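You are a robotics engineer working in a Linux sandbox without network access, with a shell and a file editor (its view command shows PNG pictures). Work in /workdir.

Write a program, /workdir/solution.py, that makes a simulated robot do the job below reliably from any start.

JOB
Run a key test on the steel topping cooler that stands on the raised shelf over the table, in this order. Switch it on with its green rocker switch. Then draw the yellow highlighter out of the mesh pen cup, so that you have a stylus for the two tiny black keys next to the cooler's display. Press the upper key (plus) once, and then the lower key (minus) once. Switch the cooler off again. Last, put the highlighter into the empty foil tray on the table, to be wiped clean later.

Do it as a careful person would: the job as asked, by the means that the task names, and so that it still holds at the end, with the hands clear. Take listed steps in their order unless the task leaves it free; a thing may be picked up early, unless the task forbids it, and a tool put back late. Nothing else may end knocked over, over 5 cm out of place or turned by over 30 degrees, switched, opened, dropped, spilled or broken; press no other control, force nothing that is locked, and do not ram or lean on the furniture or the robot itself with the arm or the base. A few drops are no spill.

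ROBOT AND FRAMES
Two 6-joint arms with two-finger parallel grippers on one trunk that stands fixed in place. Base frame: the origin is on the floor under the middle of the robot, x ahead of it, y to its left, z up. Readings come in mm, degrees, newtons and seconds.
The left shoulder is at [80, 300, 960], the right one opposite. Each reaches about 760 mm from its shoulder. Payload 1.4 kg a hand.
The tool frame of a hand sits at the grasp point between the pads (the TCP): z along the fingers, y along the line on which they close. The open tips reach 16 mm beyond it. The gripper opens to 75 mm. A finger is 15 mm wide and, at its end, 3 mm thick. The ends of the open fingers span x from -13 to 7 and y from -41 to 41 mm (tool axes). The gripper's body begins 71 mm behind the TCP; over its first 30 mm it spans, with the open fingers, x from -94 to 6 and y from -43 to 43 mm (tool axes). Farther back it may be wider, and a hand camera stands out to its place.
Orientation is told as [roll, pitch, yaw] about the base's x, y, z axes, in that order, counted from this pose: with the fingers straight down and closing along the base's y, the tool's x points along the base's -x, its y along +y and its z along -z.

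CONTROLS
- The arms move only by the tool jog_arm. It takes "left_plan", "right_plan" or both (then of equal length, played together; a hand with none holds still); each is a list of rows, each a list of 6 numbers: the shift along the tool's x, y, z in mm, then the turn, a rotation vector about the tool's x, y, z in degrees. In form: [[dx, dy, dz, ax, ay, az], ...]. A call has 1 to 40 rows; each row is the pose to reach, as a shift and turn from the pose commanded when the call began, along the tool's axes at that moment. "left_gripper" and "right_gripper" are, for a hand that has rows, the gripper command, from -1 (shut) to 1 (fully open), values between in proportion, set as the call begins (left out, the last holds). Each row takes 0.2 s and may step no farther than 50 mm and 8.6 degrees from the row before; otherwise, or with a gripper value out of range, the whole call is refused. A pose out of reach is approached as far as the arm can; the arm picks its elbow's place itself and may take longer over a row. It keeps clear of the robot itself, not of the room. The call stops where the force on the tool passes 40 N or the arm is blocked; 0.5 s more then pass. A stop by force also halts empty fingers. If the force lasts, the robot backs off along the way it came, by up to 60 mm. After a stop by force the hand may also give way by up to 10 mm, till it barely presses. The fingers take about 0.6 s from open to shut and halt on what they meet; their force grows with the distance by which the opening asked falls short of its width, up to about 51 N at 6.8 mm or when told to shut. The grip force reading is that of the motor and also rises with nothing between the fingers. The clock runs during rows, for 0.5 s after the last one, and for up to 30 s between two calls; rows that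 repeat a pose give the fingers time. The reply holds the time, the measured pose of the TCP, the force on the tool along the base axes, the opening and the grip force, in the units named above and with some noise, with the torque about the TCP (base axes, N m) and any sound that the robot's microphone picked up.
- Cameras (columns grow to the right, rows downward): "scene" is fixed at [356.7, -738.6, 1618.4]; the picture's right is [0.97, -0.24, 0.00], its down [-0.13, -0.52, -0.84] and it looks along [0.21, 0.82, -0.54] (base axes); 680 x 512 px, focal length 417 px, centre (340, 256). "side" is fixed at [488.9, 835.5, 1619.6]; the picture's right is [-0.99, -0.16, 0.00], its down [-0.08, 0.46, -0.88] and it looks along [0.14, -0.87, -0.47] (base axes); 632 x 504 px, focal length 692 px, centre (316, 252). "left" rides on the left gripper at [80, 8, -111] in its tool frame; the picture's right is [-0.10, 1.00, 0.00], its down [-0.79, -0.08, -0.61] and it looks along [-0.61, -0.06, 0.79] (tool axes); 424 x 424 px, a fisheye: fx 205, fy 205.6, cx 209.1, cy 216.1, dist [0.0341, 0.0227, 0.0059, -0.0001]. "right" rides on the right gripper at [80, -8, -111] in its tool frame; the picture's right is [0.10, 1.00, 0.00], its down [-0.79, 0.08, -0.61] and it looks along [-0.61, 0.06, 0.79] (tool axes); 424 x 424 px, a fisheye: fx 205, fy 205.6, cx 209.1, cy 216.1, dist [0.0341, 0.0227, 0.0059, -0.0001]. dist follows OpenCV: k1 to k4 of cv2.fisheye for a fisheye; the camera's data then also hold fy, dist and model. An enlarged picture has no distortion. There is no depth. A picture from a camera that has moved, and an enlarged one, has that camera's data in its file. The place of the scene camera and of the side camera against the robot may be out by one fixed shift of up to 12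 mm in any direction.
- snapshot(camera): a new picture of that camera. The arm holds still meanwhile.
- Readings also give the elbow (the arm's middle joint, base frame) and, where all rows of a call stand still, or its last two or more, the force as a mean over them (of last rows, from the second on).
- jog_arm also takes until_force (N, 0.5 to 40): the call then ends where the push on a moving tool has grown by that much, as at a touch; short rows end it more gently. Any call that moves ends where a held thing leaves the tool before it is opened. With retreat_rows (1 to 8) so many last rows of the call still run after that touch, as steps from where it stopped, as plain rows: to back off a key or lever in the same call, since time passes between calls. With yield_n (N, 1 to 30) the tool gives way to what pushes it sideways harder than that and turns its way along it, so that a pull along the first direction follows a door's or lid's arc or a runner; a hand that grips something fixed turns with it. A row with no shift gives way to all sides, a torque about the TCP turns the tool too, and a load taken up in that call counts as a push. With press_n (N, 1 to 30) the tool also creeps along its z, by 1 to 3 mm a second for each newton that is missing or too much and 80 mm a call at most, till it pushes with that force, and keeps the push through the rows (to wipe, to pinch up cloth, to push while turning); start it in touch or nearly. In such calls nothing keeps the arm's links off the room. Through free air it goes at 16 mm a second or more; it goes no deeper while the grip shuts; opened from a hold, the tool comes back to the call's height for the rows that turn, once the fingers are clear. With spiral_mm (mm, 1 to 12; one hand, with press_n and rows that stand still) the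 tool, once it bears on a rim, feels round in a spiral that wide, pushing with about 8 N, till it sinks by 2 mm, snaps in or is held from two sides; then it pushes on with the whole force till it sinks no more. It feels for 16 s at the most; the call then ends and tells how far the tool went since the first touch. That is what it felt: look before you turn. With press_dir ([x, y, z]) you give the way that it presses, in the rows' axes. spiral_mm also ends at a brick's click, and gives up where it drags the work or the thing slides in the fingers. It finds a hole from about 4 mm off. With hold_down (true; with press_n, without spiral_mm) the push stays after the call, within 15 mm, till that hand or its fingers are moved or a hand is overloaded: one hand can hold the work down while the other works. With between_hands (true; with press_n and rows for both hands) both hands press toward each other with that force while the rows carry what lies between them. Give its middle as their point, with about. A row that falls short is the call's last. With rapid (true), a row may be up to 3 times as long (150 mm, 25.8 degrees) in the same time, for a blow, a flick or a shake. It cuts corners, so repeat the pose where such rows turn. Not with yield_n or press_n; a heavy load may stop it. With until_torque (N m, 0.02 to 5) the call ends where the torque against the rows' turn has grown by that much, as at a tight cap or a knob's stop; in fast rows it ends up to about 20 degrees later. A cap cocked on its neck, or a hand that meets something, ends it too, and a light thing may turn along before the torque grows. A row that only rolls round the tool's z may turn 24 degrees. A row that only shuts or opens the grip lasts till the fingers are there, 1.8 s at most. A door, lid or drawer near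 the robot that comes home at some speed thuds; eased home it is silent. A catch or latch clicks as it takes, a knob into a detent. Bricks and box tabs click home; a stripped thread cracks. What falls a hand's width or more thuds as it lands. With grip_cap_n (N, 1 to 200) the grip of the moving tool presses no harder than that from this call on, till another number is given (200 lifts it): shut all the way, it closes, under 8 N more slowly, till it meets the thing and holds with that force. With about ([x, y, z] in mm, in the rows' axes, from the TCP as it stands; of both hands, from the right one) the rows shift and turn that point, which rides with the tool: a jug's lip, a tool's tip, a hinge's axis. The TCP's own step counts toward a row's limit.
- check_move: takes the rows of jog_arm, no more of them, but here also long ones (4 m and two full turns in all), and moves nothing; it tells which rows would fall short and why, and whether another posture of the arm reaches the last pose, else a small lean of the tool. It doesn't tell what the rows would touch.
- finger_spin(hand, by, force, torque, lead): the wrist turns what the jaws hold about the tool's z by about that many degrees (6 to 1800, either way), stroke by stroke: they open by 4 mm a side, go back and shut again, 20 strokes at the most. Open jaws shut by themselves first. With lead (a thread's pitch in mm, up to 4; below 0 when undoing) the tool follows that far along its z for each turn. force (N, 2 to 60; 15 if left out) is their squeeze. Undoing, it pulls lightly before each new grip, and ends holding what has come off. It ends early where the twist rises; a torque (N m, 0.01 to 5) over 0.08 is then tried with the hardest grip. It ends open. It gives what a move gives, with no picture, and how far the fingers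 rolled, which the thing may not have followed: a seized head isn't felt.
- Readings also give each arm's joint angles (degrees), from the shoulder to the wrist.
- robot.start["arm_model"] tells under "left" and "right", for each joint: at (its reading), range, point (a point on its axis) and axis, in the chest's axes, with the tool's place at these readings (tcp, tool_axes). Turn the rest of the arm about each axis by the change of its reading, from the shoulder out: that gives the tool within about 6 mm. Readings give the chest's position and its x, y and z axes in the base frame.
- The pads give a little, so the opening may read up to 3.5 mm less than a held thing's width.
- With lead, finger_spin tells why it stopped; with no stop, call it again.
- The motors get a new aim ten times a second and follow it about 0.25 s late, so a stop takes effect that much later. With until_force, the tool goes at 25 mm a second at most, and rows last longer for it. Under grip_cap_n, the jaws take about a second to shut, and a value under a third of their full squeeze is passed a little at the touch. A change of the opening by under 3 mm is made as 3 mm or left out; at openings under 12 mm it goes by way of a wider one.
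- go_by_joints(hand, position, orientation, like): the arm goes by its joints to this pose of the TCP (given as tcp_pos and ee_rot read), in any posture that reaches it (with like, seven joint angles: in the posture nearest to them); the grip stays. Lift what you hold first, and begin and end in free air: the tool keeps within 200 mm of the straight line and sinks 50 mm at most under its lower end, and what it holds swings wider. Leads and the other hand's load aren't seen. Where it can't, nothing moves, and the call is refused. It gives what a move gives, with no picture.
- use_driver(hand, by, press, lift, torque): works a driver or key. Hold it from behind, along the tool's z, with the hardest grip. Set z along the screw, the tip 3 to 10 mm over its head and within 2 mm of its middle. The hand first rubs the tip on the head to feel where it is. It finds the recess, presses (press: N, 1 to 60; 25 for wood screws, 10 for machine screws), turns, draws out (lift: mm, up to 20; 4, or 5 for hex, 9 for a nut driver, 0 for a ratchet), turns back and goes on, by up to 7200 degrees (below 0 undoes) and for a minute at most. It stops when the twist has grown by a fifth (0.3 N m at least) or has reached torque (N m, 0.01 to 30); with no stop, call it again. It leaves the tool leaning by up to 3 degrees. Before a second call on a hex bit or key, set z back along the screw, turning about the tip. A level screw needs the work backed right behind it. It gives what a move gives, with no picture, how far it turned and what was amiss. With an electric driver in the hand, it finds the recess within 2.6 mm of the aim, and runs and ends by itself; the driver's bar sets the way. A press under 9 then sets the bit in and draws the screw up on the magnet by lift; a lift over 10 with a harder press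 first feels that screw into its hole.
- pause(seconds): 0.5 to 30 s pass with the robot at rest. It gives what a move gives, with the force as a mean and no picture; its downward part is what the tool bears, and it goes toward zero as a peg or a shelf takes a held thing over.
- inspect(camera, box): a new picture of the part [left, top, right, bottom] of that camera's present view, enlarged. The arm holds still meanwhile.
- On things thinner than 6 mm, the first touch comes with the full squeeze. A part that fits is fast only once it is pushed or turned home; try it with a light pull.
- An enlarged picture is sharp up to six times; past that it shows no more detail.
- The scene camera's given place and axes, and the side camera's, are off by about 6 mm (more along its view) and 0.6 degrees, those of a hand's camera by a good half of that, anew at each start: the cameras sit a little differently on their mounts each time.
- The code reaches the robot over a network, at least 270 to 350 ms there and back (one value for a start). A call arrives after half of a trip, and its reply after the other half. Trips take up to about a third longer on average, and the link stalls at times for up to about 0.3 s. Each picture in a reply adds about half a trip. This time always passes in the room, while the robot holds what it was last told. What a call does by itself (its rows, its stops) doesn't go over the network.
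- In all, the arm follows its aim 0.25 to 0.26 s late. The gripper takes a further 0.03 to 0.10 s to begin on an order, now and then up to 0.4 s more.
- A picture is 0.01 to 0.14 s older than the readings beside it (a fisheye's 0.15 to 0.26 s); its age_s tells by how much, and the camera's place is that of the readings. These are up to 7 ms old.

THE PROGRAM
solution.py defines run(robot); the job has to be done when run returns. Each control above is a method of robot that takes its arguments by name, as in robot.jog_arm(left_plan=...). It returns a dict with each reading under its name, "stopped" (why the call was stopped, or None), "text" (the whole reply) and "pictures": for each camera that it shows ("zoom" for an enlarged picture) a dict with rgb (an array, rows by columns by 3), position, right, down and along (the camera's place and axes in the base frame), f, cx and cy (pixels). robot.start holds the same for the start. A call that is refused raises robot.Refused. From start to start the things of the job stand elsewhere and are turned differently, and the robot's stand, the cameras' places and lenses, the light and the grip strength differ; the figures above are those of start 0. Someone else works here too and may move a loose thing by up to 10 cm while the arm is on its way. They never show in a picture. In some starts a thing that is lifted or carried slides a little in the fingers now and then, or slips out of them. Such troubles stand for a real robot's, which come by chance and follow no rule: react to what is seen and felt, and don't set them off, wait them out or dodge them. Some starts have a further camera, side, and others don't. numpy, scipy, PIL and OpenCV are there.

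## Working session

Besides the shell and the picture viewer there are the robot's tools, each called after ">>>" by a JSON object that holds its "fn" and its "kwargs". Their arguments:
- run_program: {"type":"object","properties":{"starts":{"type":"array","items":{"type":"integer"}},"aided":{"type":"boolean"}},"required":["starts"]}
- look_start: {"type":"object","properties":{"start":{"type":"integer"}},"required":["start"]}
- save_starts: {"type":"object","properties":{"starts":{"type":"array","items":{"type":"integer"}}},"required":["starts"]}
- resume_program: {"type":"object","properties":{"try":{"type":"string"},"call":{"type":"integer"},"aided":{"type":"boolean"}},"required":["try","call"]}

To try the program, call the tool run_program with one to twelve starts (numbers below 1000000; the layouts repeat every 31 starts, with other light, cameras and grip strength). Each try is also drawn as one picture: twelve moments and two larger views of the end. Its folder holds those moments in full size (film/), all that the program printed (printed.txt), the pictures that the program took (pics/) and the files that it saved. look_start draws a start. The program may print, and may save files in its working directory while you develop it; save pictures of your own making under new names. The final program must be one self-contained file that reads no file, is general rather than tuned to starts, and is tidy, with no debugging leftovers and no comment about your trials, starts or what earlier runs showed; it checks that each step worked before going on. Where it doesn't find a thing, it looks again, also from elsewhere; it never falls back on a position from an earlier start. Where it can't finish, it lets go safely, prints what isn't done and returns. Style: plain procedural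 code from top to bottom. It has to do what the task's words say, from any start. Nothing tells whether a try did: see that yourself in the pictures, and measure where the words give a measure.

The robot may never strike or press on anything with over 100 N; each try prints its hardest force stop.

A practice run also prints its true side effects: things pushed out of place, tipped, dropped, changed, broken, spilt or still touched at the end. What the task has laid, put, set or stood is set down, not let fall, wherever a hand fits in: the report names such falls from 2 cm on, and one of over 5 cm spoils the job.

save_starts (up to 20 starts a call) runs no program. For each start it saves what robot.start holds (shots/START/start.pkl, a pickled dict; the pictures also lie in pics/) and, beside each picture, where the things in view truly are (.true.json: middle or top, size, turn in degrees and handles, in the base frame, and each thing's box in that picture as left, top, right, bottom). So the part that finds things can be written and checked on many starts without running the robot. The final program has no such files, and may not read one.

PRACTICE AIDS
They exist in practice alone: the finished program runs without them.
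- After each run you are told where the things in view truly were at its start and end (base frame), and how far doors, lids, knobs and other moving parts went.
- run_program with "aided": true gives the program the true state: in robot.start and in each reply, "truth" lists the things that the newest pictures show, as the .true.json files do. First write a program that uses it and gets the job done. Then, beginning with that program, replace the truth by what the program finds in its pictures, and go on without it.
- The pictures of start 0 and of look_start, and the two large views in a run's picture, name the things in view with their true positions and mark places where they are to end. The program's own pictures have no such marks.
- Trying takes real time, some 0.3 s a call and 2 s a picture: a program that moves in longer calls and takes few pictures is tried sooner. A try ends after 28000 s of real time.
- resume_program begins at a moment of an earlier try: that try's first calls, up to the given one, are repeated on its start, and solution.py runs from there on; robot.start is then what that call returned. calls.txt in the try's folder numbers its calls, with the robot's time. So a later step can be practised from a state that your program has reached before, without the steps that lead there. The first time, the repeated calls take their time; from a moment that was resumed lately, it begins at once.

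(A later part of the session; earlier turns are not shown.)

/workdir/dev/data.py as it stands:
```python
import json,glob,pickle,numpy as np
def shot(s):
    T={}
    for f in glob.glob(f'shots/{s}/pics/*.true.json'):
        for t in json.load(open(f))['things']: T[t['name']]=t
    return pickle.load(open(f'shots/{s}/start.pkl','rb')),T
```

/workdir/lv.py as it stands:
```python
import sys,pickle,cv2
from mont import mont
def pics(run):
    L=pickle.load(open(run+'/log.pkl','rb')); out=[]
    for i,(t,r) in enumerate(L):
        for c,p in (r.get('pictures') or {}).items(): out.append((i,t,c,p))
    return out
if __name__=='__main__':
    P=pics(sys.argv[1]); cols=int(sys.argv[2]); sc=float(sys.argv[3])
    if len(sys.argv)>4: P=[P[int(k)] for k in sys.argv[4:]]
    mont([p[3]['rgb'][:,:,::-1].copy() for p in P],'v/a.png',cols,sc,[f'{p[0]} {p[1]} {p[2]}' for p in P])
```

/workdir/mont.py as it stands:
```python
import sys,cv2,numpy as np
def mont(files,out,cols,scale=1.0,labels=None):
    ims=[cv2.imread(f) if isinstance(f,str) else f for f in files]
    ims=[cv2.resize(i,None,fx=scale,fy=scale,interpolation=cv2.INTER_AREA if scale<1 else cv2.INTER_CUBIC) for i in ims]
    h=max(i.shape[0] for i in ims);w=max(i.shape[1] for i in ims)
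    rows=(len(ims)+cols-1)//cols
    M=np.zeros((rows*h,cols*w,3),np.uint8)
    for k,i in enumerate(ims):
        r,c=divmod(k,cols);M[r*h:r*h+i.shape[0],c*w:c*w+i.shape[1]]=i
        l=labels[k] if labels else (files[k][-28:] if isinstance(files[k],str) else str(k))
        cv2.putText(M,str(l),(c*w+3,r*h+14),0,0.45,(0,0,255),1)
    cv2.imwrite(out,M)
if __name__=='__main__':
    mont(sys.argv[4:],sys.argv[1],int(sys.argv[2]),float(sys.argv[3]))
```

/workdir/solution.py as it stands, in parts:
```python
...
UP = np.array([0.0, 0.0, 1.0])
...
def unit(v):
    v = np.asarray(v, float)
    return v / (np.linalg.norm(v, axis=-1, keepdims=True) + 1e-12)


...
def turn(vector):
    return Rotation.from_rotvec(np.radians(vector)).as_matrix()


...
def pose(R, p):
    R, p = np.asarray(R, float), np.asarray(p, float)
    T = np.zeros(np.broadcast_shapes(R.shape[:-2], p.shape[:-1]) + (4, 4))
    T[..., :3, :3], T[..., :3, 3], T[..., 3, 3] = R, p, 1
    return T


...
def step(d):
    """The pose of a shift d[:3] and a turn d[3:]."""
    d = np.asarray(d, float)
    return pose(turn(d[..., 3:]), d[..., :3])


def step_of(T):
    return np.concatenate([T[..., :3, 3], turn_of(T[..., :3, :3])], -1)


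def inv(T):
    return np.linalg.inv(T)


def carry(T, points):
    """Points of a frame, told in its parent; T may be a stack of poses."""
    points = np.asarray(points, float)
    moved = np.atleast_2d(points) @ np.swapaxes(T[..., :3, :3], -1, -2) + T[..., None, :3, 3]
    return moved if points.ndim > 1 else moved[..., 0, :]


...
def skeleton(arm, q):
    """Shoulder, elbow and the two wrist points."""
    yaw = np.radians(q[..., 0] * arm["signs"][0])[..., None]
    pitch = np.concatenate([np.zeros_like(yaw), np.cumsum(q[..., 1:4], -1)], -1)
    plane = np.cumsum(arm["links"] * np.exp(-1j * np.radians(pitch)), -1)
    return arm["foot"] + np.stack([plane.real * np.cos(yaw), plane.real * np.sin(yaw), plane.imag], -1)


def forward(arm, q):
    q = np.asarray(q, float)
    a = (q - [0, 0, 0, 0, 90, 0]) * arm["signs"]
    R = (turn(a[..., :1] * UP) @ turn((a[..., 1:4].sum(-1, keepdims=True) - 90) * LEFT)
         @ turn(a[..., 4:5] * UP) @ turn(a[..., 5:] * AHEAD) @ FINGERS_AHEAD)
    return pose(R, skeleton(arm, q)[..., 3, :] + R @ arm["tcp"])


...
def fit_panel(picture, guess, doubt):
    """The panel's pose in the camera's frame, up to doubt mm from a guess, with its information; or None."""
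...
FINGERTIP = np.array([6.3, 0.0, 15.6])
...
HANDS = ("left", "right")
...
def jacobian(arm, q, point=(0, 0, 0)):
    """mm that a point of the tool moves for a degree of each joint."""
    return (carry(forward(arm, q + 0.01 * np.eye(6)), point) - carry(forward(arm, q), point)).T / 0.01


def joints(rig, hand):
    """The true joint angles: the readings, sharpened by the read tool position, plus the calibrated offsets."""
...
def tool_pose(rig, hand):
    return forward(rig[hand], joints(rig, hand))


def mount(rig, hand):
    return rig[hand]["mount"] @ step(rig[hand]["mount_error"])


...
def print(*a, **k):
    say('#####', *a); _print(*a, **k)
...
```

```bash
cd /workdir && python3 -c "
import sys; sys.path.insert(0,'dev')
from data import shot
import numpy as np
for s in (0,1,4,13):
    st,t=shot(s)
    w=t['topping cooler power switch']
    print(s,w['centre'],w['axis'],w['handles'], t['foil tray'], t['highlighter']['centre'])
"
cat > t14.py <<'E'
import sys,pickle,lv
from solution import *
np.set_printoptions(suppress=True,linewidth=200,precision=1)
run=sys.argv[1]
L=pickle.load(open(run+'/log.pkl','rb'))
for i,(t,r) in enumerate(L[:int(sys.argv[2])]):
    c=list(r['pictures'])[0]; g=r['rig']
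    if g['panel'] is not None and c in HANDS: print(i,t,c,step_of(g['panel'])[[0,1,2,5]],g[c]['offsets'],g[c]['mount_error'],g[c]['fingertips'][-1:] )
E
python3 t14.py runs/010_start0 22
```

```text
0 [760.0, 372.0, 1250.0] [-0.12, 0.99, 0.0] [[757.0, 371.0, 1249.0]] {'name': 'foil tray', 'centre': [678.0, -114.0, 871.0], 'size': [200.0, 130.0, 42.0], 'yaw': 22.0, 'tilt': 0, 'foot_top_z': [850.0, 892.0], 'box': [0, 278, 94, 339]} [595.0, 58.0, 914.0]
1 [752.0, -408.0, 1250.0] [0.74, 0.67, 0.0] [[750.0, -406.0, 1249.0]] {'name': 'foil tray', 'centre': [232.0, -586.0, 871.0], 'size': [200.0, 130.0, 42.0], 'yaw': -153.0, 'tilt': 0, 'foot_top_z': [850.0, 892.0]} [401.0, -456.0, 914.0]
4 [403.0, 762.0, 1250.0] [-0.66, 0.75, 0.0] [[401.0, 760.0, 1249.0]] {'name': 'foil tray', 'centre': [699.0, 296.0, 871.0], 'size': [200.0, 130.0, 42.0], 'yaw': 138.0, 'tilt': 0, 'foot_top_z': [850.0, 892.0]} [443.0, 411.0, 914.0]
13 [806.0, 249.0, 1250.0] [0.09, 1.0, 0.0] [[803.0, 249.0, 1249.0]] {'name': 'foil tray', 'centre': [512.0, -320.0, 871.0], 'size': [200.0, 130.0, 42.0], 'yaw': -78.0, 'tilt': 0, 'foot_top_z': [850.0, 892.0], 'box': [-43, 261, -13, 313]} [578.0, -22.0, 914.0]
1 sight_panel left [ 765.6  382.8 1194.     8.7] [0. 0. 0. 0. 0. 0.] [0. 0. 0. 0. 0. 0.] [array([ -3.8, -16.3, 138.8])]
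2 sight_panel left [ 765.6  382.8 1194.     8.7] [0. 0. 0. 0. 0. 0.] [0. 0. 0. 0. 0. 0.] [array([ -3.8, -16.3, 138.8])]
3 sight_panel left [ 772.3  387.2 1249.8    8.9] [ 0.  -0.7 -0.8 -2.8  0.2 -2.2] [ 3.4 -1.9  6.2 -0.   0.1  0.1] [array([ -3.8, -16.3, 138.8])]
4 sight_panel left [ 772.3  387.2 1249.8    8.9] [ 0.  -0.7 -0.8 -2.8  0.2 -2.2] [ 3.4 -1.9  6.2 -0.   0.1  0.1] [array([ -3.8, -16.3, 138.8])]
5 sight_panel left [ 778.5  366.  1249.7    6.5] [ 0.  -0.  -0.9 -3.4 -2.  -2.5] [ 3.4 -1.7  6.1  0.   0.   0. ] [array([ -3.8, -16.3, 138.8])]
6 sight_panel left [ 778.5  366.  1249.7    6.5] [ 0.  -0.  -0.9 -3.4 -2.  -2.5] [ 3.4 -1.7  6.1  0.   0.   0. ] [array([ -3.8, -16.3, 138.8])]
7 sight_panel left [ 779.7  365.3 1249.5    6.4] [ 0.   0.1 -0.6 -3.9 -2.  -2.5] [ 3.6 -1.7  6.1 -0.  -0.  -0. ] [array([ -3.8, -16.3, 138.8])]
8 sight_panel left [ 780.   363.7 1249.3    6.3] [ 0.   0.1 -0.5 -3.9 -2.2 -2.5] [ 3.6 -1.9  6.1 -0.1 -0.   0. ] [array([ -3.8, -16.3, 138.8])]
9 sight_panel left [ 779.8  362.6 1249.7    6.2] [-0.   0.  -0.5 -3.9 -2.3 -2.6] [ 3.5 -1.7  5.9 -0.  -0.   0. ] [array([ -3.8, -16.3, 138.8])]
10 sight_panel right [ 780.4  363.7 1249.6    6.3] [ 0. -0.  0.  0. -0. -0.] [-0.  0. -0.  0. -0.  0.] [array([  1.6, -17. , 141.2])]
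11 sight_panel right [ 780.4  363.7 1249.6    6.3] [ 0. -0.  0.  0. -0. -0.] [-0.  0. -0.  0. -0.  0.] [array([  1.6, -17. , 141.2])]
12 sight_panel right [ 781.2  347.7 1249.3    4.9] [-0.6  0.8  0.1  1.   2.2 -7.6] [-1.6 -1.3  3.8  0.2  0.  -0.1] [array([  1.6, -17. , 141.2])]
13 sight_panel right [ 781.2  347.7 1249.3    4.9] [-0.6  0.8  0.1  1.   2.2 -7.6] [-1.6 -1.3  3.8  0.2  0.  -0.1] [array([  1.6, -17. , 141.2])]
14 sight_panel right [ 780.8  345.2 1249.5    4.9] [-1.3  1.1 -0.8  1.7  1.4 -8.2] [-1.8 -1.3  3.8  0.1  0.1 -0. ] [array([  1.6, -17. , 141.2])]
15 sight_panel right [ 780.8  345.2 1249.5    4.9] [-1.3  1.1 -0.8  1.7  1.4 -8.2] [-1.8 -1.3  3.8  0.1  0.1 -0. ] [array([  1.6, -17. , 141.2])]
16 sight_panel right [ 780.9  343.2 1249.1    4.8] [-1.2  0.8 -0.5  2.   1.7 -8. ] [-1.5 -2.3  3.8 -0.3 -0.  -0.1] [array([  1.6, -17. , 141.2])]
17 sight_panel right [ 780.9  343.2 1249.1    4.8] [-1.2  0.8 -0.5  2.   1.7 -8. ] [-1.5 -2.3  3.8 -0.3 -0.  -0.1] [array([  1.6, -17. , 141.2])]
18 sight_panel right [ 780.8  343.  1249.3    4.8] [-1.2  0.5  0.1  1.7  1.3 -8. ] [-1.2 -1.5  4.3  0.1 -0.1 -0.2] [array([  1.6, -17. , 141.2])]
19 sight_panel right [ 780.8  343.  1249.3    4.8] [-1.2  0.5  0.1  1.7  1.3 -8. ] [-1.2 -1.5  4.3  0.1 -0.1 -0.2] [array([  1.6, -17. , 141.2])]
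```

```bash
cd /workdir && cat > t15.py <<'E'
import sys,pickle,lv
sys.path.insert(0,'dev')
from data import shot
from solution import *
np.set_printoptions(suppress=True,linewidth=200,precision=1)
run=sys.argv[1]; s=int(run.split('start')[1])
w=shot(s%31)[1]['topping cooler power switch']
true=pose(turn(np.degrees(np.arctan2(-w['axis'][0],w['axis'][1]))*UP),w['centre'])
L=pickle.load(open(run+'/log.pkl','rb'))
S=[]
for i,(t,r) in enumerate(L):
    c=list(r['pictures'])[0]; g=dict(r['rig'],reading=r['reading']); p=r['pictures'][c]
    if t!='sight_panel' or g['panel'] is None: continue
    if i+1<len(L) and L[i+1][0]=='sight_panel' and L[i+1][1]['reading']['clock']==r['reading']['clock']: continue
    gl=dict(L[-1][1]['rig'],reading=r['reading'])
    cam=tool_pose(gl,c)@mount(gl,c)
    cam=cam@inv(tool_pose(g,c)@mount(g,c))@p['pose']
    f=fit_panel(p,inv(cam)@gl['panel'],12)
    if f is None: print(i,'no fit'); continue
    spread = 4 * np.linalg.inv(f[1] + 1e-4 * np.eye(6)) + np.diag(np.square([1, 1, 1, 0.25, 0.25, 0.25]))
    S.append((i,c,joints(gl,c)-gl[c]['offsets'],f[0],np.linalg.cholesky(np.linalg.inv(spread)).T,np.sqrt(np.diag(spread))))
pickle.dump((S,gl,true),open(run+'/sights.pkl','wb'))
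for hand in HANDS:
  for fixed in (0,1):
    SS=[x for x in S if x[1]==hand]
    if not SS: continue
    def res(x,raw=False):
        panel=true if fixed else true@pose(turn(x[15]*UP),x[12:15])
        out=[x[:12]/[2,2,2,4,4,4,3,3,5,.3,.3,.3],x[12:]/[100,100,1,10]]
        if gl[hand]['fingertips']: out.append((carry(gl[hand]['mount']@step(x[6:12]),np.median(gl[hand]['fingertips'],0))-FINGERTIP)/.2)
        R=[step_of(inv(forward(gl[hand],q+x[:6])@gl[hand]['mount']@step(x[6:12])@seen)@panel) for i,c,q,seen,W,sd in SS]
        if raw: return R
        return np.concatenate(out+[a[4]@b for a,b in zip(SS,R)])
    r=least_squares(res,np.zeros(16),loss='soft_l1',f_scale=2.5)
    print(hand,fixed,'cost %.1f'%r.cost,r.x)
    if fixed and len(sys.argv)>2:
        for a,b in zip(SS,res(r.x,True)): print('   ',a[0],a[2].round(),b,a[5])
E
python3 t15.py runs/010_start0 v | head -70
```

```text
left 0 cost 137.9 [ -0.1   0.7  -0.7  -4.2  -2.6  -3.2   2.9  -1.9   5.7  -0.    0.4  -0.6  20.  -12.2  -2.6  -1.1]
left 1 cost 292.3 [-0.9 -2.7  3.4 -5.  -2.4 -3.6  2.7  3.5  1.  -0.   0.7 -0.9  0.   0.   0.   0. ]
    2 [ -0. -35. 118.  17.  90.  -0.] [-3.8 -2.8 12.1  0.  -0.  -0.3] [1.5 1.  1.  0.3 0.5 0.4]
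    4 [-3.  9. 67. 38. 90.  2.] [-2.4 -3.   1.1  0.3  0.2 -0. ] [1.3 1.  1.  0.3 0.4 0.4]
    6 [-16.  16. 103. -18.  59.  59.] [ 0.2 -2.4  3.5 -0.1 -0.3 -0.1] [1.2 1.  1.  0.3 0.3 0.3]
    7 [ -9.  15.  97. -26.  86.  93.] [ 0.6  1.3  5.5 -0.1  0.1 -0.3] [1.8 1.  1.1 0.3 1.  0.6]
    8 [ 10.  16.  93. -21. 125. -70.] [-2.2  1.3  1.9 -0.1 -0.4  0.3] [2.5 1.1 1.1 0.3 0.9 0.8]
    9 [ -3.  15.  97. -29.  93.   2.] [-0.  -3.1  1.8 -0.2 -0.   0.1] [1.7 1.1 1.2 0.4 0.6 0.5]
    24 [ -8.  34.  67. -21.  97.  91.] [-2.1 -2.3  1.7 -0.   0.3 -0.2] [1.4 1.  1.  0.3 0.8 0.6]
    25 [ -8.  43.  52. -15.  97.  91.] [-0.6 -1.3 -2.5 -0.1  0.4 -0.1] [1.1 1.  1.  0.3 0.6 0.4]
    26 [ -7.  46.  50. -19. 101.  92.] [ 0.2  2.  -3.5 -0.1  0.3  0.3] [1.1 1.  1.  0.3 0.6 0.4]
    27 [ -7.  46.  50. -20. 100.  92.] [ 0.3  0.9 -3.5 -0.1  0.3  0.3] [1.1 1.  1.  0.3 0.5 0.4]
    28 [ -6.  46.  49. -19. 100.  92.] [ 0.6  1.8 -4.3 -0.1  0.3  0.3] [1.1 1.  1.  0.3 0.5 0.4]
    29 [ -7.  34.  67. -20.  97.  91.] [-2.  -2.3  1.7 -0.   0.1 -0.5] [1.5 1.  1.1 0.3 0.8 0.7]
    30 [ -8.  43.  51. -14.  97.  91.] [ 0.1 -1.7 -2.9 -0.1  0.4 -0.1] [1.1 1.  1.  0.3 0.6 0.4]
    31 [ -7.  45.  49. -17. 100.  92.] [ 0.7  2.4 -4.   0.   0.5  0.2] [1.1 1.  1.  0.3 0.6 0.4]
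    32 [ -7.  46.  49. -18.  99.  92.] [ 0.5  2.1 -3.7 -0.1  0.2  0.4] [1.1 1.  1.  0.3 0.5 0.4]
    33 [ -8.  34.  66. -19.  97.  91.] [-1.7 -2.1  1.6  0.   0.2 -0.6] [1.5 1.  1.  0.3 0.8 0.7]
    34 [ -7.  43.  52. -14.  98.  91.] [-0.6  0.3 -2.5  0.   0.4  0.1] [1.1 1.  1.  0.3 0.6 0.4]
    35 [ -6.  45.  51. -19. 101.  93.] [ 0.1  2.  -3.5  0.   0.3  0.2] [1.1 1.  1.  0.3 0.6 0.4]
    36 [ -6.  46.  50. -20. 102.  93.] [ 0.4  2.1 -4.   0.   0.3  0.3] [1.1 1.  1.  0.3 0.5 0.4]
    47 [-14.  15.  84. -11.  46. -76.] [-1.4 -0.9  2.3 -0.1  0.2  0.3] [1.7 1.3 1.1 0.5 0.6 0.5]
    49 [-14.  22.  75. -10.  44. -76.] [-1.8 -0.1  0.3 -0.2  0.2  0.3] [1.5 1.2 1.1 0.5 0.5 0.4]
    51 [-13.  24.  74. -12.  47. -77.] [-1.7  1.4 -0.3 -0.4  0.2  0.4] [1.5 1.2 1.1 0.5 0.5 0.4]
    53 [-12.  25.  74. -13.  47. -78.] [-1.3  0.6 -1.  -0.4  0.1  0.2] [1.3 1.1 1.1 0.4 0.5 0.4]
    55 [-13.  24.  74. -12.  46. -77.] [-1.5 -2.2 -0.3 -0.2  0.2  0.2] [1.4 1.2 1.1 0.4 0.5 0.4]
    57 [-13.  24.  74. -13.  47. -78.] [-1.9  0.9  0.1 -0.3  0.1  0.4] [1.4 1.2 1.1 0.4 0.5 0.4]
    59 [-13.  15.  85. -12.  46. -76.] [-3.1  3.4  2.9  0.1  0.2  0.7] [2.2 1.6 1.2 0.5 0.6 0.5]
    61 [-12.  21.  77. -11.  49. -76.] [-1.6  1.2  0.5 -0.2  0.3  0.5] [1.5 1.2 1.1 0.4 0.5 0.4]
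    63 [-11.  23.  76. -14.  51. -78.] [-1.7  0.6  0.5 -0.3  0.1  0.4] [1.4 1.2 1.1 0.4 0.5 0.4]
    66 [ -9.  14.  92. -11.  50. -87.] [-0.5  1.4  1.7 -0.1 -0.   0.4] [1.8 1.3 1.1 0.4 0.5 0.4]
    68 [ -9.  20.  83.  -9.  51. -88.] [-1.2  1.   0.2 -0.   0.1  0.5] [1.5 1.2 1.  0.4 0.5 0.4]
    70 [ -8.  22.  82. -12.  53. -89.] [-1.   0.7 -0.3 -0.1  0.1  0.4] [1.4 1.2 1.  0.4 0.4 0.4]
    72 [-10.  14.  97. -17.  50. -88.] [ 0.8 -2.2  1.9 -0.2 -0.1  0.1] [1.8 1.3 1.  0.4 0.5 0.4]
    74 [ -9.  21.  88. -14.  49. -88.] [ 0.2  0.7  0.2 -0.1  0.1  0.4] [1.5 1.2 1.  0.4 0.5 0.4]
    76 [ -9.  23.  87. -17.  51. -89.] [ 0.2 -0.  -0.6 -0.1  0.2  0.2] [1.4 1.2 1.  0.4 0.5 0.4]
    78 [ -8.  23.  87. -18.  52. -89.] [ 0.3  0.2 -1.1 -0.2  0.3  0.3] [1.4 1.2 1.  0.4 0.5 0.4]
    80 [-13.  14.  88. -16.  46. -76.] [-1.6 -0.5  2.2 -0.1  0.3  0.3] [2.  1.6 1.1 0.4 0.5 0.5]
    82 [-13.  21.  80. -15.  47. -77.] [-2.   1.5  0.7 -0.1  0.2  0.6] [1.5 1.2 1.1 0.4 0.5 0.4]
    84 [-12.  23.  80. -16.  49. -78.] [-1.7  1.3  0.3 -0.1  0.2  0.5] [1.5 1.2 1.1 0.4 0.5 0.4]
right 0 cost 21.5 [  0.   -1.5   2.4   1.4   0.5  -8.2  -1.2  -1.7   3.9   0.   -0.1  -0.1  -7.1 -13.    0.    0.1]
right 1 cost 28.4 [ 0.8  1.6 -1.4  1.9  1.2 -8.1 -1.3 -1.   4.   0.3 -0.1 -0.1  0.   0.   0.   0. ]
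    11 [41. 19. 54. 38. 90.  0.] [ 0.8 -1.1  3.1  0.1 -0.1 -0.2] [1.2 1.1 1.  0.3 0.3 0.3]
    13 [ 52.  23.  91. -20. 119. -49.] [ 2.7 -1.5  1.3 -0.2 -0.2 -0.2] [1.1 1.1 1.1 0.3 0.3 0.3]
    15 [ 47.  22.  85. -29.  95. -83.] [-0.7  2.6 -3.7 -0.7  0.   0.1] [1.1 1.1 1.  0.3 0.3 0.3]
    17 [ 29.  24.  80. -23.  56.  81.] [-2.6  1.4  0.5 -0.  -0.1 -0.1] [1.3 1.1 1.  0.3 0.5 0.5]
    19 [ 41.  23.  85. -32.  89.   8.] [ 0.3 -0.1 -1.5 -0.3 -0.1 -0.2] [1.2 1.  1.1 0.3 0.4 0.4]
```

```bash
cd /workdir && for s in 1 13 4; do python3 t15.py runs/010_start$s | grep -v "no fit"; done; cat > t16.py <<'E'
import sys,pickle
from solution import *
np.set_printoptions(suppress=True,linewidth=200,precision=1)
def grav(arm,q):
    sk=skeleton(arm,q); T=forward(arm,q); com=carry(T,[-35,0,-110])
    out=unit((sk[0]-arm['foot'])*[1,1,0]); r=lambda p:(p-arm['foot'])@out
    m=[(0.9,(sk[0]+sk[1])/2),(1.0,(sk[1]+sk[2])/2),(0.7,sk[3]),(0.8,com)]
    t2=sum(w*(r(p)-r(sk[0])) for w,p in m); t3=sum(w*(r(p)-r(sk[1])) for w,p in m[1:]); t4=sum(w*(r(p)-r(sk[2])) for w,p in m[2:])
    J=jacobian(arm,q,[-35,0,-110])[2]*57.3*-0.8
    return np.array([0,t2,t3,t4,J[4],J[5]])*0.00981
for s in (0,1,13,4):
  S,gl,true=pickle.load(open(f'runs/010_start{s}/sights.pkl','rb'))
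  for hand in HANDS:
    SS=[x for x in S if x[1]==hand]
    if len(SS)<3: continue
    G=[grav(gl[hand],x[2]) for x in SS]
    for name,sg,sb,sk in (('plain',1e-4,1e-4,1e-4),('grav',.5,1e-4,1e-4),('base',1e-4,10,1e-4),('gain',1e-4,1e-4,3)):
        def res(x,raw=False):
            out=[x[:12]/[2,2,2,4,4,4,3,3,5,.3,.3,.3],x[12:18]/sg,x[18:24]/sb*[1,1,1,10,10,10],x[24:30]/sk]
            if gl[hand]['fingertips']: out.append((carry(gl[hand]['mount']@step(x[6:12]),np.median(gl[hand]['fingertips'],0))-FINGERTIP)/.2)
            q=np.array([a[2] for a in SS]); seen=np.array([a[3] for a in SS])
            R=step_of(inv(step(x[18:24])@forward(gl[hand],q+x[:6]+np.array(G)*x[12:18]+(q-[0,0,90,0,90,0])*x[24:30]/100)@gl[hand]['mount']@step(x[6:12])@seen)@true)
            return np.concatenate(out+[a[4]@b for a,b in zip(SS,R)])
        r=least_squares(res,np.zeros(30),loss='soft_l1',f_scale=2.5)
        print(s,hand,len(SS),name,'cost %.1f'%r.cost,r.x[:12],dict(plain='',grav=(r.x[12:18]*10),base=r.x[18:24],gain=r.x[24:])[name])
E
python3 t16.py
```

```text
left 0 cost 11.6 [ 0.1 -0.1  0.2 -1.5  1.4  1.5  1.8 -1.  -0.8  0.4 -0.1 -0.1  4.2 12.9  0.   0.8]
left 1 cost 12.5 [ 0.8 -1.2  1.5 -1.6  1.3  1.5  1.7 -1.2 -0.8  0.3 -0.  -0.1  0.   0.   0.   0. ]
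right 0 cost 58.2 [ 0.   0.4 -0.6  0.4  0.5 -1.   0.7 -3.5  6.8 -0.1 -0.2  0.1  4.7  0.1 -0.7  0.1]
right 1 cost 67.6 [ 0.5 -0.3  0.4  0.   1.  -1.1  0.6 -3.4  6.8 -0.2 -0.1  0.1  0.   0.   0.   0. ]
left 0 cost 81.7 [-0.   1.2 -1.3  3.4  0.5 -0.8 -1.   3.6  0.4 -0.2 -0.1  0.2 -6.6  1.8 -1.  -0.3]
left 1 cost 142.0 [ 0.2  2.5 -3.6  4.5  0.8 -0.7 -1.   2.8  1.2  0.1 -0.2  0.4  0.   0.   0.   0. ]
right 0 cost 20.2 [ -0.1  -1.    1.8   2.4  -1.4   0.4   2.2  -3.3  -5.    0.3  -0.2  -0.1 -15.2  -0.2   0.3   0.1]
right 1 cost 29.3 [-1.   1.7 -1.5  2.9 -2.1  0.4  2.1 -3.  -5.   0.4 -0.2 -0.   0.   0.   0.   0. ]
left 0 cost 47.8 [ 0.  -0.7  0.6  1.6  1.1  2.2  2.6  0.2  0.3 -0.2  0.2  0.2 -4.9  4.6  1.   0.2]
left 1 cost 62.8 [ 0.6  0.2  0.1  1.3  1.2  2.4  2.5  0.3  0.4 -0.   0.1  0.4  0.   0.   0.   0. ]
0 left 38 plain cost 292.3 [-0.9 -2.7  3.4 -5.  -2.4 -3.6  2.7  3.5  1.  -0.   0.7 -0.9] 
0 left 38 grav cost 167.3 [-1.  -5.5  5.7 -5.  -2.4 -2.7  3.3  1.7  2.6  0.2  0.2 -0.2] [-0.   2.1 -2.4  1.2  0.8  1.6]
0 left 38 base cost 123.1 [-0.5  1.4  0.4 -5.2 -2.3 -3.3  3.4 -1.8  5.8  0.   0.2 -0.4] [ -8.1 -10.8  10.3  -0.4  -0.6   0.4]
0 left 38 gain cost 124.1 [-1.1 -4.7  5.2 -5.2 -2.7 -2.9  3.1 -1.5  5.4 -0.1  0.3 -0.4] [ 0.5  1.  -2.  -1.5 -1.5  0. ]
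0 right 5 plain cost 28.4 [ 0.8  1.6 -1.4  1.9  1.2 -8.1 -1.3 -1.   4.   0.3 -0.1 -0.1] 
0 right 5 grav cost 23.0 [ 0.8  1.2 -3.1  1.3  1.2 -8.2 -1.3 -0.9  4.1  0.3 -0.1 -0.1] [ 0.   0.4  2.6  4.7 -0.4  0.3]
0 right 5 base cost 15.6 [-0.6 -0.6  1.1  1.7  0.4 -7.4 -1.6 -1.6  3.9  0.  -0.   0. ] [10.5 -3.2 -4.9 -0.8 -0.5  0.3]
0 right 5 gain cost 10.9 [ 0.2  2.3 -2.1  2.5  1.3 -8.2 -1.4 -1.8  3.9 -0.1 -0.1 -0.1] [ 1.4 -2.3 -1.  -1.3  2.7  0. ]
1 left 5 plain cost 12.5 [ 0.8 -1.2  1.5 -1.6  1.3  1.5  1.7 -1.2 -0.8  0.3 -0.  -0.1] 
1 left 5 grav cost 8.8 [ 0.7 -2.1  0.9 -1.2  1.2  1.6  1.9 -1.1 -0.8  0.3 -0.1 -0.1] [ 0.   1.   0.9 -1.9  0.9 -0.3]
1 left 5 base cost 10.6 [ 0.5 -0.8  0.8 -1.5  1.2  1.9  1.9 -1.2 -0.8  0.3 -0.1 -0.1] [ 2.3  7.3 -3.4  0.3 -0.3 -0.2]
1 left 5 gain cost 7.8 [ 0.5 -1.6  1.5 -1.5  1.2  1.5  1.9 -1.1 -0.8  0.3 -0.1 -0.1] [ 0.5  2.   0.8  0.3  0.3 -0. ]
1 right 35 plain cost 67.6 [ 0.5 -0.3  0.4  0.   1.  -1.1  0.6 -3.4  6.8 -0.2 -0.1  0.1] 
1 right 35 grav cost 49.2 [ 0.4 -1.  -0.8  0.1  0.9 -0.9  0.6 -3.2  7.1 -0.1 -0.1 -0. ] [ 0.   0.5  1.8  2.1 -1.3  2.3]
1 right 35 base cost 55.3 [ 0.3  0.1 -0.2  0.   0.6 -1.1  0.7 -3.5  6.8 -0.2 -0.2  0.1] [-9.6  7.9  6.3  0.2  0.4 -0.3]
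1 right 35 gain cost 47.8 [ 0.4 -0.6  0.3  0.5  0.8 -0.9  0.6 -3.3  7.  -0.1 -0.1 -0. ] [ 0.4  0.8  0.1 -0.3  0.4 -0.1]
13 left 36 plain cost 142.0 [ 0.2  2.5 -3.6  4.5  0.8 -0.7 -1.   2.8  1.2  0.1 -0.2  0.4] 
13 left 36 grav cost 136.3 [ 0.2  2.9 -5.4  3.8  0.8 -0.7 -1.   3.3  1.1  0.1 -0.2  0.5] [ 0.  -0.3  2.6  4.6 -3.2 -1.3]
13 left 36 base cost 79.6 [-0.6  1.6 -0.9  3.   0.5 -0.8 -1.   3.6  0.4 -0.1 -0.1  0.3] [ 7.6 -5.3  3.9  0.  -0.2 -0.3]
13 left 36 gain cost 131.0 [ 0.3  2.5 -3.6  4.5  0.8 -0.9 -1.   3.4  0.9  0.  -0.2  0.3] [-0.4  0.9  1.3  0.5 -0.1 -0. ]
13 right 5 plain cost 29.3 [-1.   1.7 -1.5  2.9 -2.1  0.4  2.1 -3.  -5.   0.4 -0.2 -0. ] 
13 right 5 grav cost 26.2 [-1.   0.9 -2.   2.2 -2.   0.4  2.1 -2.8 -4.9  0.5 -0.2 -0. ] [ 0.   0.8  0.9  4.8 -0.1  1. ]
13 right 5 base cost 17.7 [-0.6 -0.9  0.9  2.9 -1.5  0.9  2.  -3.4 -5.   0.3 -0.1 -0. ] [ 12.9 -13.4  -6.1  -0.7  -0.1   0.3]
13 right 5 gain cost 16.2 [-0.6  2.2 -2.   3.4 -1.9  0.2  2.3 -4.  -5.1  0.  -0.2 -0.1] [-1.  -1.7 -0.6 -0.8  1.2 -0.3]
4 left 48 plain cost 62.8 [ 0.6  0.2  0.1  1.3  1.2  2.4  2.5  0.3  0.4 -0.   0.1  0.4] 
4 left 48 grav cost 47.4 [ 0.6 -0.1 -0.7  0.3  1.2  2.4  2.7  0.6  0.7  0.1  0.1  0.4] [0.  0.6 1.3 7.6 1.8 3.7]
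4 left 48 base cost 41.7 [-0.1 -0.5  0.1  1.7  1.   1.9  2.5  0.3  0.3 -0.2  0.2  0.3] [ 5.6 -7.9  0.2 -0.4 -0.1 -0.3]
4 left 48 gain cost 37.6 [ 0.6  0.3 -0.4  1.8  1.1  2.6  2.6 -0.   0.4 -0.3  0.1  0.6] [ 0.  -0.1  0.3 -0.1  0.9 -0.3]
```

```bash
cd /workdir && grep -vE "^!!! \[[0-9]+s\] (left|right) \['stops so far: 3, the hardest at 40 N'\] None" runs/010_start0/trace.txt | cut -c1-200 > /tmp/t0.txt; grep -n "=====\|#####" /tmp/t0.txt; tail -60 /tmp/t0.txt
```

```text
1:===== get_ready
49:===== switch True
63:##### Setback: the arm was stopped
85:##### Setback: the arm was stopped
105:##### Setback: the arm was stopped
171:##### Setback: the stylus doesn't come to its place
195:===== take_stylus
196:===== press_key [ -4.  -29.5 -39.3]
217:===== press_key [ -4.  -29.5 -58.3]
243:===== switch False
268:===== put_in_tray
325:##### Setback: the tray is out of reach
383:##### Setback: the tray is out of reach
438:##### Setback: the tray is out of reach
499:##### Setback: the tray is out of reach
560:##### Setback: the tray is out of reach
624:##### Setback: the tray is out of reach
685:##### Setback: the tray is out of reach
713:##### Setback: the highlighter slipped out of the fingers
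714:===== let_go
717:##### Not done: put the highlighter into the tray, take the hands away
  [804s] left travel<hand_over<put_in_tray<attempt q [ 1. -4. 98. 13. 53. -8.] miss [ 1.3  1.8 -3.1] spring [ 36  58 -96 -49 -19 -46]
  pic 180 right view_pen<measure_grasp<hand_over
    fit_pen 1 [ 0.1 -1.  -0.6  0.4 -0.1 -0. ] 13.5 0.90 [ 571.7  139.  1117. ] tilt 124
    grasp [-0.7 -0.1  8.3] slant 99.6 ends [57.4  0.1 -1.5] [-58.9  -0.2  18.2] w 23.1
  fingers left 40.0 -> 39.9
  [808s] left glide<close_on_pen<hand_over<put_in_tray q [  1.  -5. 100.  12.  55.  -7.] miss [ 0.1 -0.8 -1.3] spring [ 17 -59  39 -41  33  31]
  pic 181 left view_pen<close_on_pen<hand_over<put_in_tray
    fit_pen 1 [ 2.3  3.3  6.1 -1.3  1.7  0.2] 3.6 1.00 [ 574.8  132.5 1115.8] tilt 122
  [811s] left glide<close_on_pen<hand_over<put_in_tray q [  4.  -0. 100.   5.  56.  -5.] miss [0.4 0.1 0. ] spring [ 12  64 -69 -69   1  43]
  pic 182 left view_pen<close_on_pen<hand_over<put_in_tray
    fit_pen 1 [ 1.1 -0.4  1.   0.  -0.6 -0. ] 2.5 1.00 [ 576.3  131.9 1116.2] tilt 122
  [814s] left glide<close_on_pen<hand_over<put_in_tray q [ 7.  6. 94.  5. 59. -4.] miss [ 0.1  0.6 -1.1] spring [  32   72 -133   19   44   19]
  pic 183 left view_pen<close_on_pen<hand_over<put_in_tray
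    fit_pen 1 [ 1.5  0.   0.5  0.1 -1.  -0.1] 4.8 0.98 [ 577.2  131.2 1117.2] tilt 123
  [816s] left glide<close_on_pen<hand_over<put_in_tray q [ 7.  7. 92.  7. 59. -5.] miss [1.4 0.7 2.8] spring [ 35  57 -65  33  36  -8]
  pic 184 left view_pen<close_on_pen<hand_over<put_in_tray
    fit_pen 1 [ 0.1 -0.   0.8  0.1 -0.4 -0.1] 4.0 0.99 [ 577.8  130.8 1116.8] tilt 124
  [818s] left glide<close_on_pen<hand_over<put_in_tray q [ 7.  7. 91.  8. 59. -5.] miss [ 0.1 -0.3  2.7] spring [ 35  69 -71  59  55  13]
  pic 185 left view_pen<close_on_pen<hand_over<put_in_tray
    fit_pen 1 [ 1.1  0.2  0.7  0.1 -0.6 -0.2] 3.8 1.00 [ 578.6  130.  1117.4] tilt 124
  fingers left 0 -> 13.2
  fingers right 50 -> 50.2
  [825s] right glide<hand_over<put_in_tray<attempt q [ 34.  24.  96. -33.  63. -55.] miss [ 0.8  1.6 -3.6] spring [ -49 -102  125  -95   -3  106]
  [829s] right travel<withdraw<hand_over<put_in_tray q [  0. -35. 118.  17.  90.   0.] miss [-0.8  2.1  1.5] spring [-80 -18  44 126  23  37]
  pic 186 left view_pen<measure_grasp<hand_over
    fit_pen 1 [-1.3  0.4 -0.7  0.2  1.1 -0. ] 5.9 0.98 [ 577.9  131.  1116.8] tilt 123
    grasp [19.  -0.4 44.2] slant 19.9 ends [39.1 -0.1 99.6] [ -1.   -0.7 -11.3] w 12.9
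##### Setback: the tray is out of reach
  pic 187 scene find_tray<put_in_tray<attempt
    tray [ 697.9 -119.6   24.4] moved [-11.9 -74.2  19.5] 0.69
  pic 188 scene sight_tray<find_tray<put_in_tray<attempt
    tray [ 695.9 -118.8   22.9] moved [-1.5  1.5 -1.5] 0.85
  [836s] right travel<aim_camera<put_in_tray<attempt q [17. 22. 76. 34. 91.  1.] miss [ 0.5 -0.5 -1.5] spring [-31  22  76  39 -30  41]
  pic 189 right sight_tray<put_in_tray<attempt
    tray [ 673.2 -139.    21.4] moved [-28.8  -9.8  -1.5] 0.75
  [841s] right travel<withdraw<hand_over<put_in_tray q [  0. -35. 118.  17.  90.   0.] miss [ 1.3 -0.4  3.4] spring [-40 -24  35  34  18  15]
  fingers right 50 -> 50.2
  [846s] left travel<hand_over<put_in_tray<attempt q [ 13.  10. 102.   1.  52. -71.] miss [-1.7 -0.3 -4.5] spring [ 27  58  32 -81 -25 -40]
  [850s] right travel<hand_over<put_in_tray<attempt q [ 25.  33.  68.  18.  45. -79.] miss [-1.  -1.  -0.1] spring [-29  47  83 -68 -43  43]
  pic 190 left view_pen<measure_grasp<hand_over
    fit_pen 1 [-1.5 -0.1 -2.3  0.   0.4  0. ] 11.3 0.87 [ 589.7   99.3 1051.5] tilt 119
    grasp [19.7  0.1 41.5] slant 19.5 ends [39.3  0.1 97.2] [  0.    0.1 -14.1] w 12.9
  fingers right 40.0 -> 40.3
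  [854s] right glide<close_on_pen<hand_over<put_in_tray q [ 26.  33.  68.  18.  46. -78.] miss [ 0.5 -0.4  3.6] spring [ -18  -42  151 -124  -11  105]
  pic 191 right view_pen<close_on_pen<hand_over<put_in_tray
    fit_pen 1 [-10.    3.3  -7.1   0.4   0.2  -1.2] 14.8 0.89 [ 585.9  111.  1048.3] tilt 118
  [857s] right glide<close_on_pen<hand_over<put_in_tray q [ 29.  39.  61.  20.  49. -77.] miss [-1.  -0.3  2.7] spring [-16  63  74 -62  16 115]
  pic 192 right view_pen<close_on_pen<hand_over<put_in_tray
    fit_pen 1 [-0.3  0.1 -1.1 -0.  -0.4  0.1] 9.9 0.89 [ 585.1  111.8 1048.7] tilt 118
  [860s] right glide<close_on_pen<hand_over<put_in_tray q [ 31.  45.  53.  20.  51. -75.] miss [0.2 0.2 0.1] spring [-24  48  71 -56 -18 108]
  pic 193 right view_pen<close_on_pen<hand_over<put_in_tray
    fit_pen 1 [ 1.6 -0.2  0.5 -0.  -1.3  0. ] 9.6 0.92 [ 585.   110.2 1049.3] tilt 119
  fingers right 0 -> 16.5
  fingers left 50 -> 15.5
!!! [876s] left ['heard: thud, thud', 'stops so far: 3, the hardest at 40 N'] None command<follow
##### Setback: the highlighter slipped out of the fingers
===== let_go
  [880s] left travel<withdraw<clear_hands<let_go q [ -0. -35. 118.  17.  90.   0.] miss [-2.4  2.7  1.1] spring [ 53  -2  26  24 108  64]
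  [885s] right travel<withdraw<clear_hands<let_go q [  0. -35. 118.  17.  90.   0.] miss [ 0.7  2.6 -0.9] spring [-80  -1   4  59  16  56]
##### Not done: put the highlighter into the tray, take the hands away
```

```bash
cd /workdir && sed -n 45,135p runs/010_start1/trace.txt | cut -c1-170; python3 lv.py runs/010_start1 3 1 22 23 24 25 26 27
```

```text
    fit_pen 1 [  0.7   3.4   0.8 -19.1   2.9  14.8] 26.8 0.90 [ 403.5 -447.5  906.6] tilt 16
  pic 23 scene find_tray<get_ready<attempt
    tray [ 228.6 -582.1   27.3] moved [-118.9 -125.    75. ] 0.70
  pic 24 scene sight_tray<find_tray<get_ready<attempt
    tray [ 231.3 -580.7   27.3] moved [3. 0. 0.] 0.87
panel [ 756.1 -411.3 1251.     0.     0.   -47.7] 11 [(array([ 0.8,  0. , -0.1, -1.4,  1.4,  1.5]), array([ 1.7, -1. , -0.8,  0.4, -0.1, -0.1]), 4), (array([ 0.1,  0.3, -
===== switch True
  fingers right 0 -> 0.0
  [90s] right travel<press<switch<attempt q [  1.  36.  62. -23. 129.  80.] miss [-1.5  3.2  2.5] spring [ 11  73 -42 -94  30  22]
  pic 25 right sight_panel<press<switch<attempt
  [93s] right glide<press<switch<attempt q [ -2.  42.  52. -20. 127.  81.] miss [0.5 0.4 0. ] spring [-17  52 -10  -7 -12  19]
  pic 26 right sight_panel<press<switch<attempt
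  [95s] right press<switch<attempt q [ -3.  43.  51. -21. 123.  81.] miss [ 0.3 -1.2 -1.1] spring [-13  34 -23 -48 -46  38]
  pic 27 right sight_panel<press<switch<attempt
##### Setback: the panel is hidden
  [98s] right glide<back_off<attempt q [  0.  30.  77. -34. 127.  80.] miss [ 2.3  0.4 -4.9] spring [ 28 -64  12 -30  65 -13]
  [102s] right travel<withdraw<back_off<attempt q [  0. -35. 118.  17.  90.   0.] miss [-0.7 -0.5  5.9] spring [-32  -8  39  67 -97 -54]
  fingers right 0 -> 0.0
  [108s] right travel<press<switch<attempt q [  1.  36.  62. -23. 129.  80.] miss [-0.6  1.1  0.4] spring [ 12  53 -49  -5  35  41]
  pic 28 right sight_panel<press<switch<attempt
  [111s] right glide<press<switch<attempt q [ -2.  42.  53. -20. 127.  80.] miss [-1.2 -0.6 -0.5] spring [  -3  114 -140   51    0   26]
  pic 29 right sight_panel<press<switch<attempt
  [113s] right press<switch<attempt q [ -4.  43.  53. -23. 122.  81.] miss [ 1.3  0.4 -0.5] spring [-22  48 -16 -92 -51  11]
  pic 30 right sight_panel<press<switch<attempt
##### Setback: the panel is hidden
  [116s] right glide<back_off<attempt q [  0.  30.  77. -35. 126.  80.] miss [ 2.4  0.3 -4.5] spring [  8 -80  50 -53  18   0]
  [120s] right travel<withdraw<back_off<attempt q [  0. -35. 118.  17.  90.   0.] miss [ 1.9 -1.8  1.5] spring [ 74 -95  69  84  79 -19]
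  fingers right 0 -> 0.0
  [126s] right travel<press<switch<attempt q [  1.  36.  62. -23. 129.  80.] miss [ 0.5 -2.5 -3.4] spring [  39   63 -103  -31   49   28]
  pic 31 right sight_panel<press<switch<attempt
  [129s] right glide<press<switch<attempt q [ -2.  42.  53. -21. 127.  80.] miss [0.1 0.6 1.2] spring [ -2  57 -20 -10 -10  19]
  pic 32 right sight_panel<press<switch<attempt
  [131s] right press<switch<attempt q [ -4.  43.  52. -22. 123.  81.] miss [-1.3  1.2  2.4] spring [-13  89 -49 -60 -27  12]
  pic 33 right sight_panel<press<switch<attempt
##### Setback: the panel is hidden
  [134s] right glide<back_off<attempt q [  1.  30.  77. -35. 127.  79.] miss [ 0.8  0.3 -1.3] spring [ 28 -89  69 -93  47 -49]
  [138s] right travel<withdraw<back_off<attempt q [  0. -35. 118.  17.  90.   0.] miss [-0.3 -2.3  3.5] spring [ 46 -48  45  99  11 -28]
  fingers right 0 -> 0.0
  pic 34 scene find_pen<take_stylus<switch<attempt
  pic 35 scene find_pen<take_stylus<switch<attempt
    fit_pen 1 [ 0.5  1.9 -1.4  1.6  0.2 -3.2] 2.1 1.00 [ 400.5 -447.6  912.5] tilt 17
    fit_pen 1 [ -0.   -0.1  -0.6 -10.9  -2.6   3.1] 6.4 1.00 [ 424.6 -442.5  877.7] tilt 57
    fit_pen 1 [ -1.   -3.7   3.3 -19.2   2.9  15. ] 27.8 0.90 [ 404.8 -447.3  904.6] tilt 16
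  fingers right 75 -> 75.0
  [146s] right travel<aim_camera<pick_up<take_stylus q [-16.   4.  86.  64. 110.  35.] miss [-1.1  1.7 -2.6] spring [-35  55 -69  38  -3  31]
  pic 36 right view_pen<pick_up<take_stylus<switch
  [150s] right travel<aim_camera<pick_up<take_stylus q [-29.   2.  88.  63.  71. -33.] miss [ 1.8 -1.6  0.7] spring [-26 -49  37   0 -44 -60]
  pic 37 right view_pen<pick_up<take_stylus<switch
    fit_pen 2 [ 1.  -6.6 -6.6 -0.7  0.7  0.6] 31.5 0.89 [ 410.6 -457.7  907.4] tilt 18
    fit_pen 2 [ -1.6  -2.3   8.3 -15.7   9.5  66.2] 76.9 0.73 [ 408.5 -458.5  909.5] tilt 18
    fit_pen 2 [  9.7  22.8  23.9   4.9 -14.5  -2.8] 175.9 0.08 [ 418.2 -484.3  908.1] tilt 73
  [154s] right travel<pick_up<take_stylus<switch q [-12. -11. 117.  37. 114.  29.] miss [-1.2  0.1  0.6] spring [ 34 -20  28 -37  34  70]
  fingers right 32.0 -> 32.3
  [156s] right glide<close_on_pen<pick_up<take_stylus q [-12. -11. 117.  37. 114.  29.] miss [ 2.1  1.8 -1.7] spring [ -4  23  34  -6 -19  31]
  pic 38 right view_pen<close_on_pen<pick_up<take_stylus
    fit_pen 3 [-2.4  4.7  4.   0.  -0.   0.6] 39.5 0.89 [ 407.8 -461.6  912. ] tilt 18
  [159s] right glide<close_on_pen<pick_up<take_stylus q [-15.  -8. 118.  32. 112.  26.] miss [-1.  -0.1 -0.4] spring [-29  18  62 -75 -51 -61]
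  pic 39 right view_pen<close_on_pen<pick_up<take_stylus
    fit_pen 3 [-0.5  1.6  0.3  0.   0.1  0.4] 43.0 0.89 [ 406.8 -463.   912.4] tilt 18
  [162s] right glide<close_on_pen<pick_up<take_stylus q [-18.  -3. 120.  25. 110.  23.] miss [-1.5  0.9  1.3] spring [ -31   57   62 -117  -40  -73]
  pic 40 right view_pen<close_on_pen<pick_up<take_stylus
    fit_pen 3 [ 0.4  0.3 -0.4  0.1  0.   0.3] 44.5 0.86 [ 406.4 -463.   911.9] tilt 18
  fingers right 0 -> 13.0
  [168s] right glide<pick_up<take_stylus<switch q [-16.  -6.  97.  51. 111.  24.] miss [ 0.7  0.  -0.7] spring [ 29  17 -42  40  31  41]
  pic 41 right view_pen<measure_grasp<pick_up
    fit_pen 1 [-0.3 -0.5  0.1 -0.2 -0.2  0.2] 6.4 0.95 [ 397.4 -451.8 1022.4] tilt 17
    grasp [19.4  0.5 44.5] slant -154.8 ends [-5.6  0.3 -8.9] [44.5  0.7 97.9] w 13.0
  [173s] right travel<press<switch<attempt q [ 13.  29.  59.   2. 126. -90.] miss [-0.9  1.   1.5] spring [  16   41  -43 -100   21  -38]
  pic 42 right view_pen<measure_grasp<press
    fit_pen 1 [-1.3 -0.3 -3.7 -0.4  1.2  0.1] 10.4 0.94 [ 685.5 -331.7 1261.4] tilt 90
    grasp [19.8  0.3 48.4] slant -156.0 ends [-4.2 -0.2 -5.5] [ 43.8   0.7 102.2] w 13.0
  pic 43 right sight_panel<press<switch<attempt
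  [177s] right glide<press<switch<attempt q [ 12.  32.  58.  -3. 126. -92.] miss [ 0.2 -0.6  0.9] spring [ -19   37  -29 -109  -18  -53]
  pic 44 right view_pen<measure_grasp<press
    fit_pen 1 [ 0.1 -0.2 -0.2 -0.4  0.   0. ] 10.8 0.91 [ 699.7 -349.5 1256.7] tilt 92
    grasp [20.   0.2 48.5] slant -156.0 ends [-4.  -0.2 -5.4] [ 44.    0.7 102.4] w 13.0
  pic 45 right sight_panel<press<switch<attempt
  [179s] right press<switch<attempt q [ 10.  33.  58.  -4. 123. -93.] miss [-1.4 -0.8  3.9] spring [-17  63 -33 -81 -23 -21]
  pic 46 right view_pen<measure_grasp<press
    fit_pen 1 [ 0.3 -0.2  0.1 -0.5  0.2  0.1] 10.7 0.92 [ 704.3 -361.6 1259.8] tilt 93
    grasp [20.2  0.2 48.3] slant -156.2 ends [-3.6 -0.3 -5.7] [ 44.1   0.8 102.3] w 13.0
  pic 47 right sight_panel<press<switch<attempt
  [182s] right press<switch<attempt q [ 10.  33.  58.  -4. 123. -93.] miss [ 0.1  0.6 -3.5] spring [-24  67  -4  40 -22  28]
  pic 48 right view_pen<measure_grasp<press
    fit_pen 1 [-0.1 -0.3  0.7 -0.5 -0.6  0.1] 10.6 0.93 [ 706.  -359.8 1252.4] tilt 92
    grasp [19.9  0.3 47.7] slant -155.6 ends [-4.5 -0.3 -6.1] [ 44.3   0.8 101.4] w 13.0
  pic 49 right sight_panel<press<switch<attempt
  [184s] right press<switch<attempt q [ 10.  32.  58.  -5. 123. -93.] miss [ 0.6 -0.  -2. ] spring [-29  37 -21 -86 -65 -42]
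  pic 50 right view_pen<measure_grasp<press
    fit_pen 1 [-0.1 -0.2 -0.4 -0.5  0.2  0.1] 11.2 0.93 [ 707.  -361.1 1253.7] tilt 93
    grasp [20.   0.2 48.1] slant -155.8 ends [-4.2 -0.3 -5.8] [ 44.2   0.8 101.9] w 13.0
```

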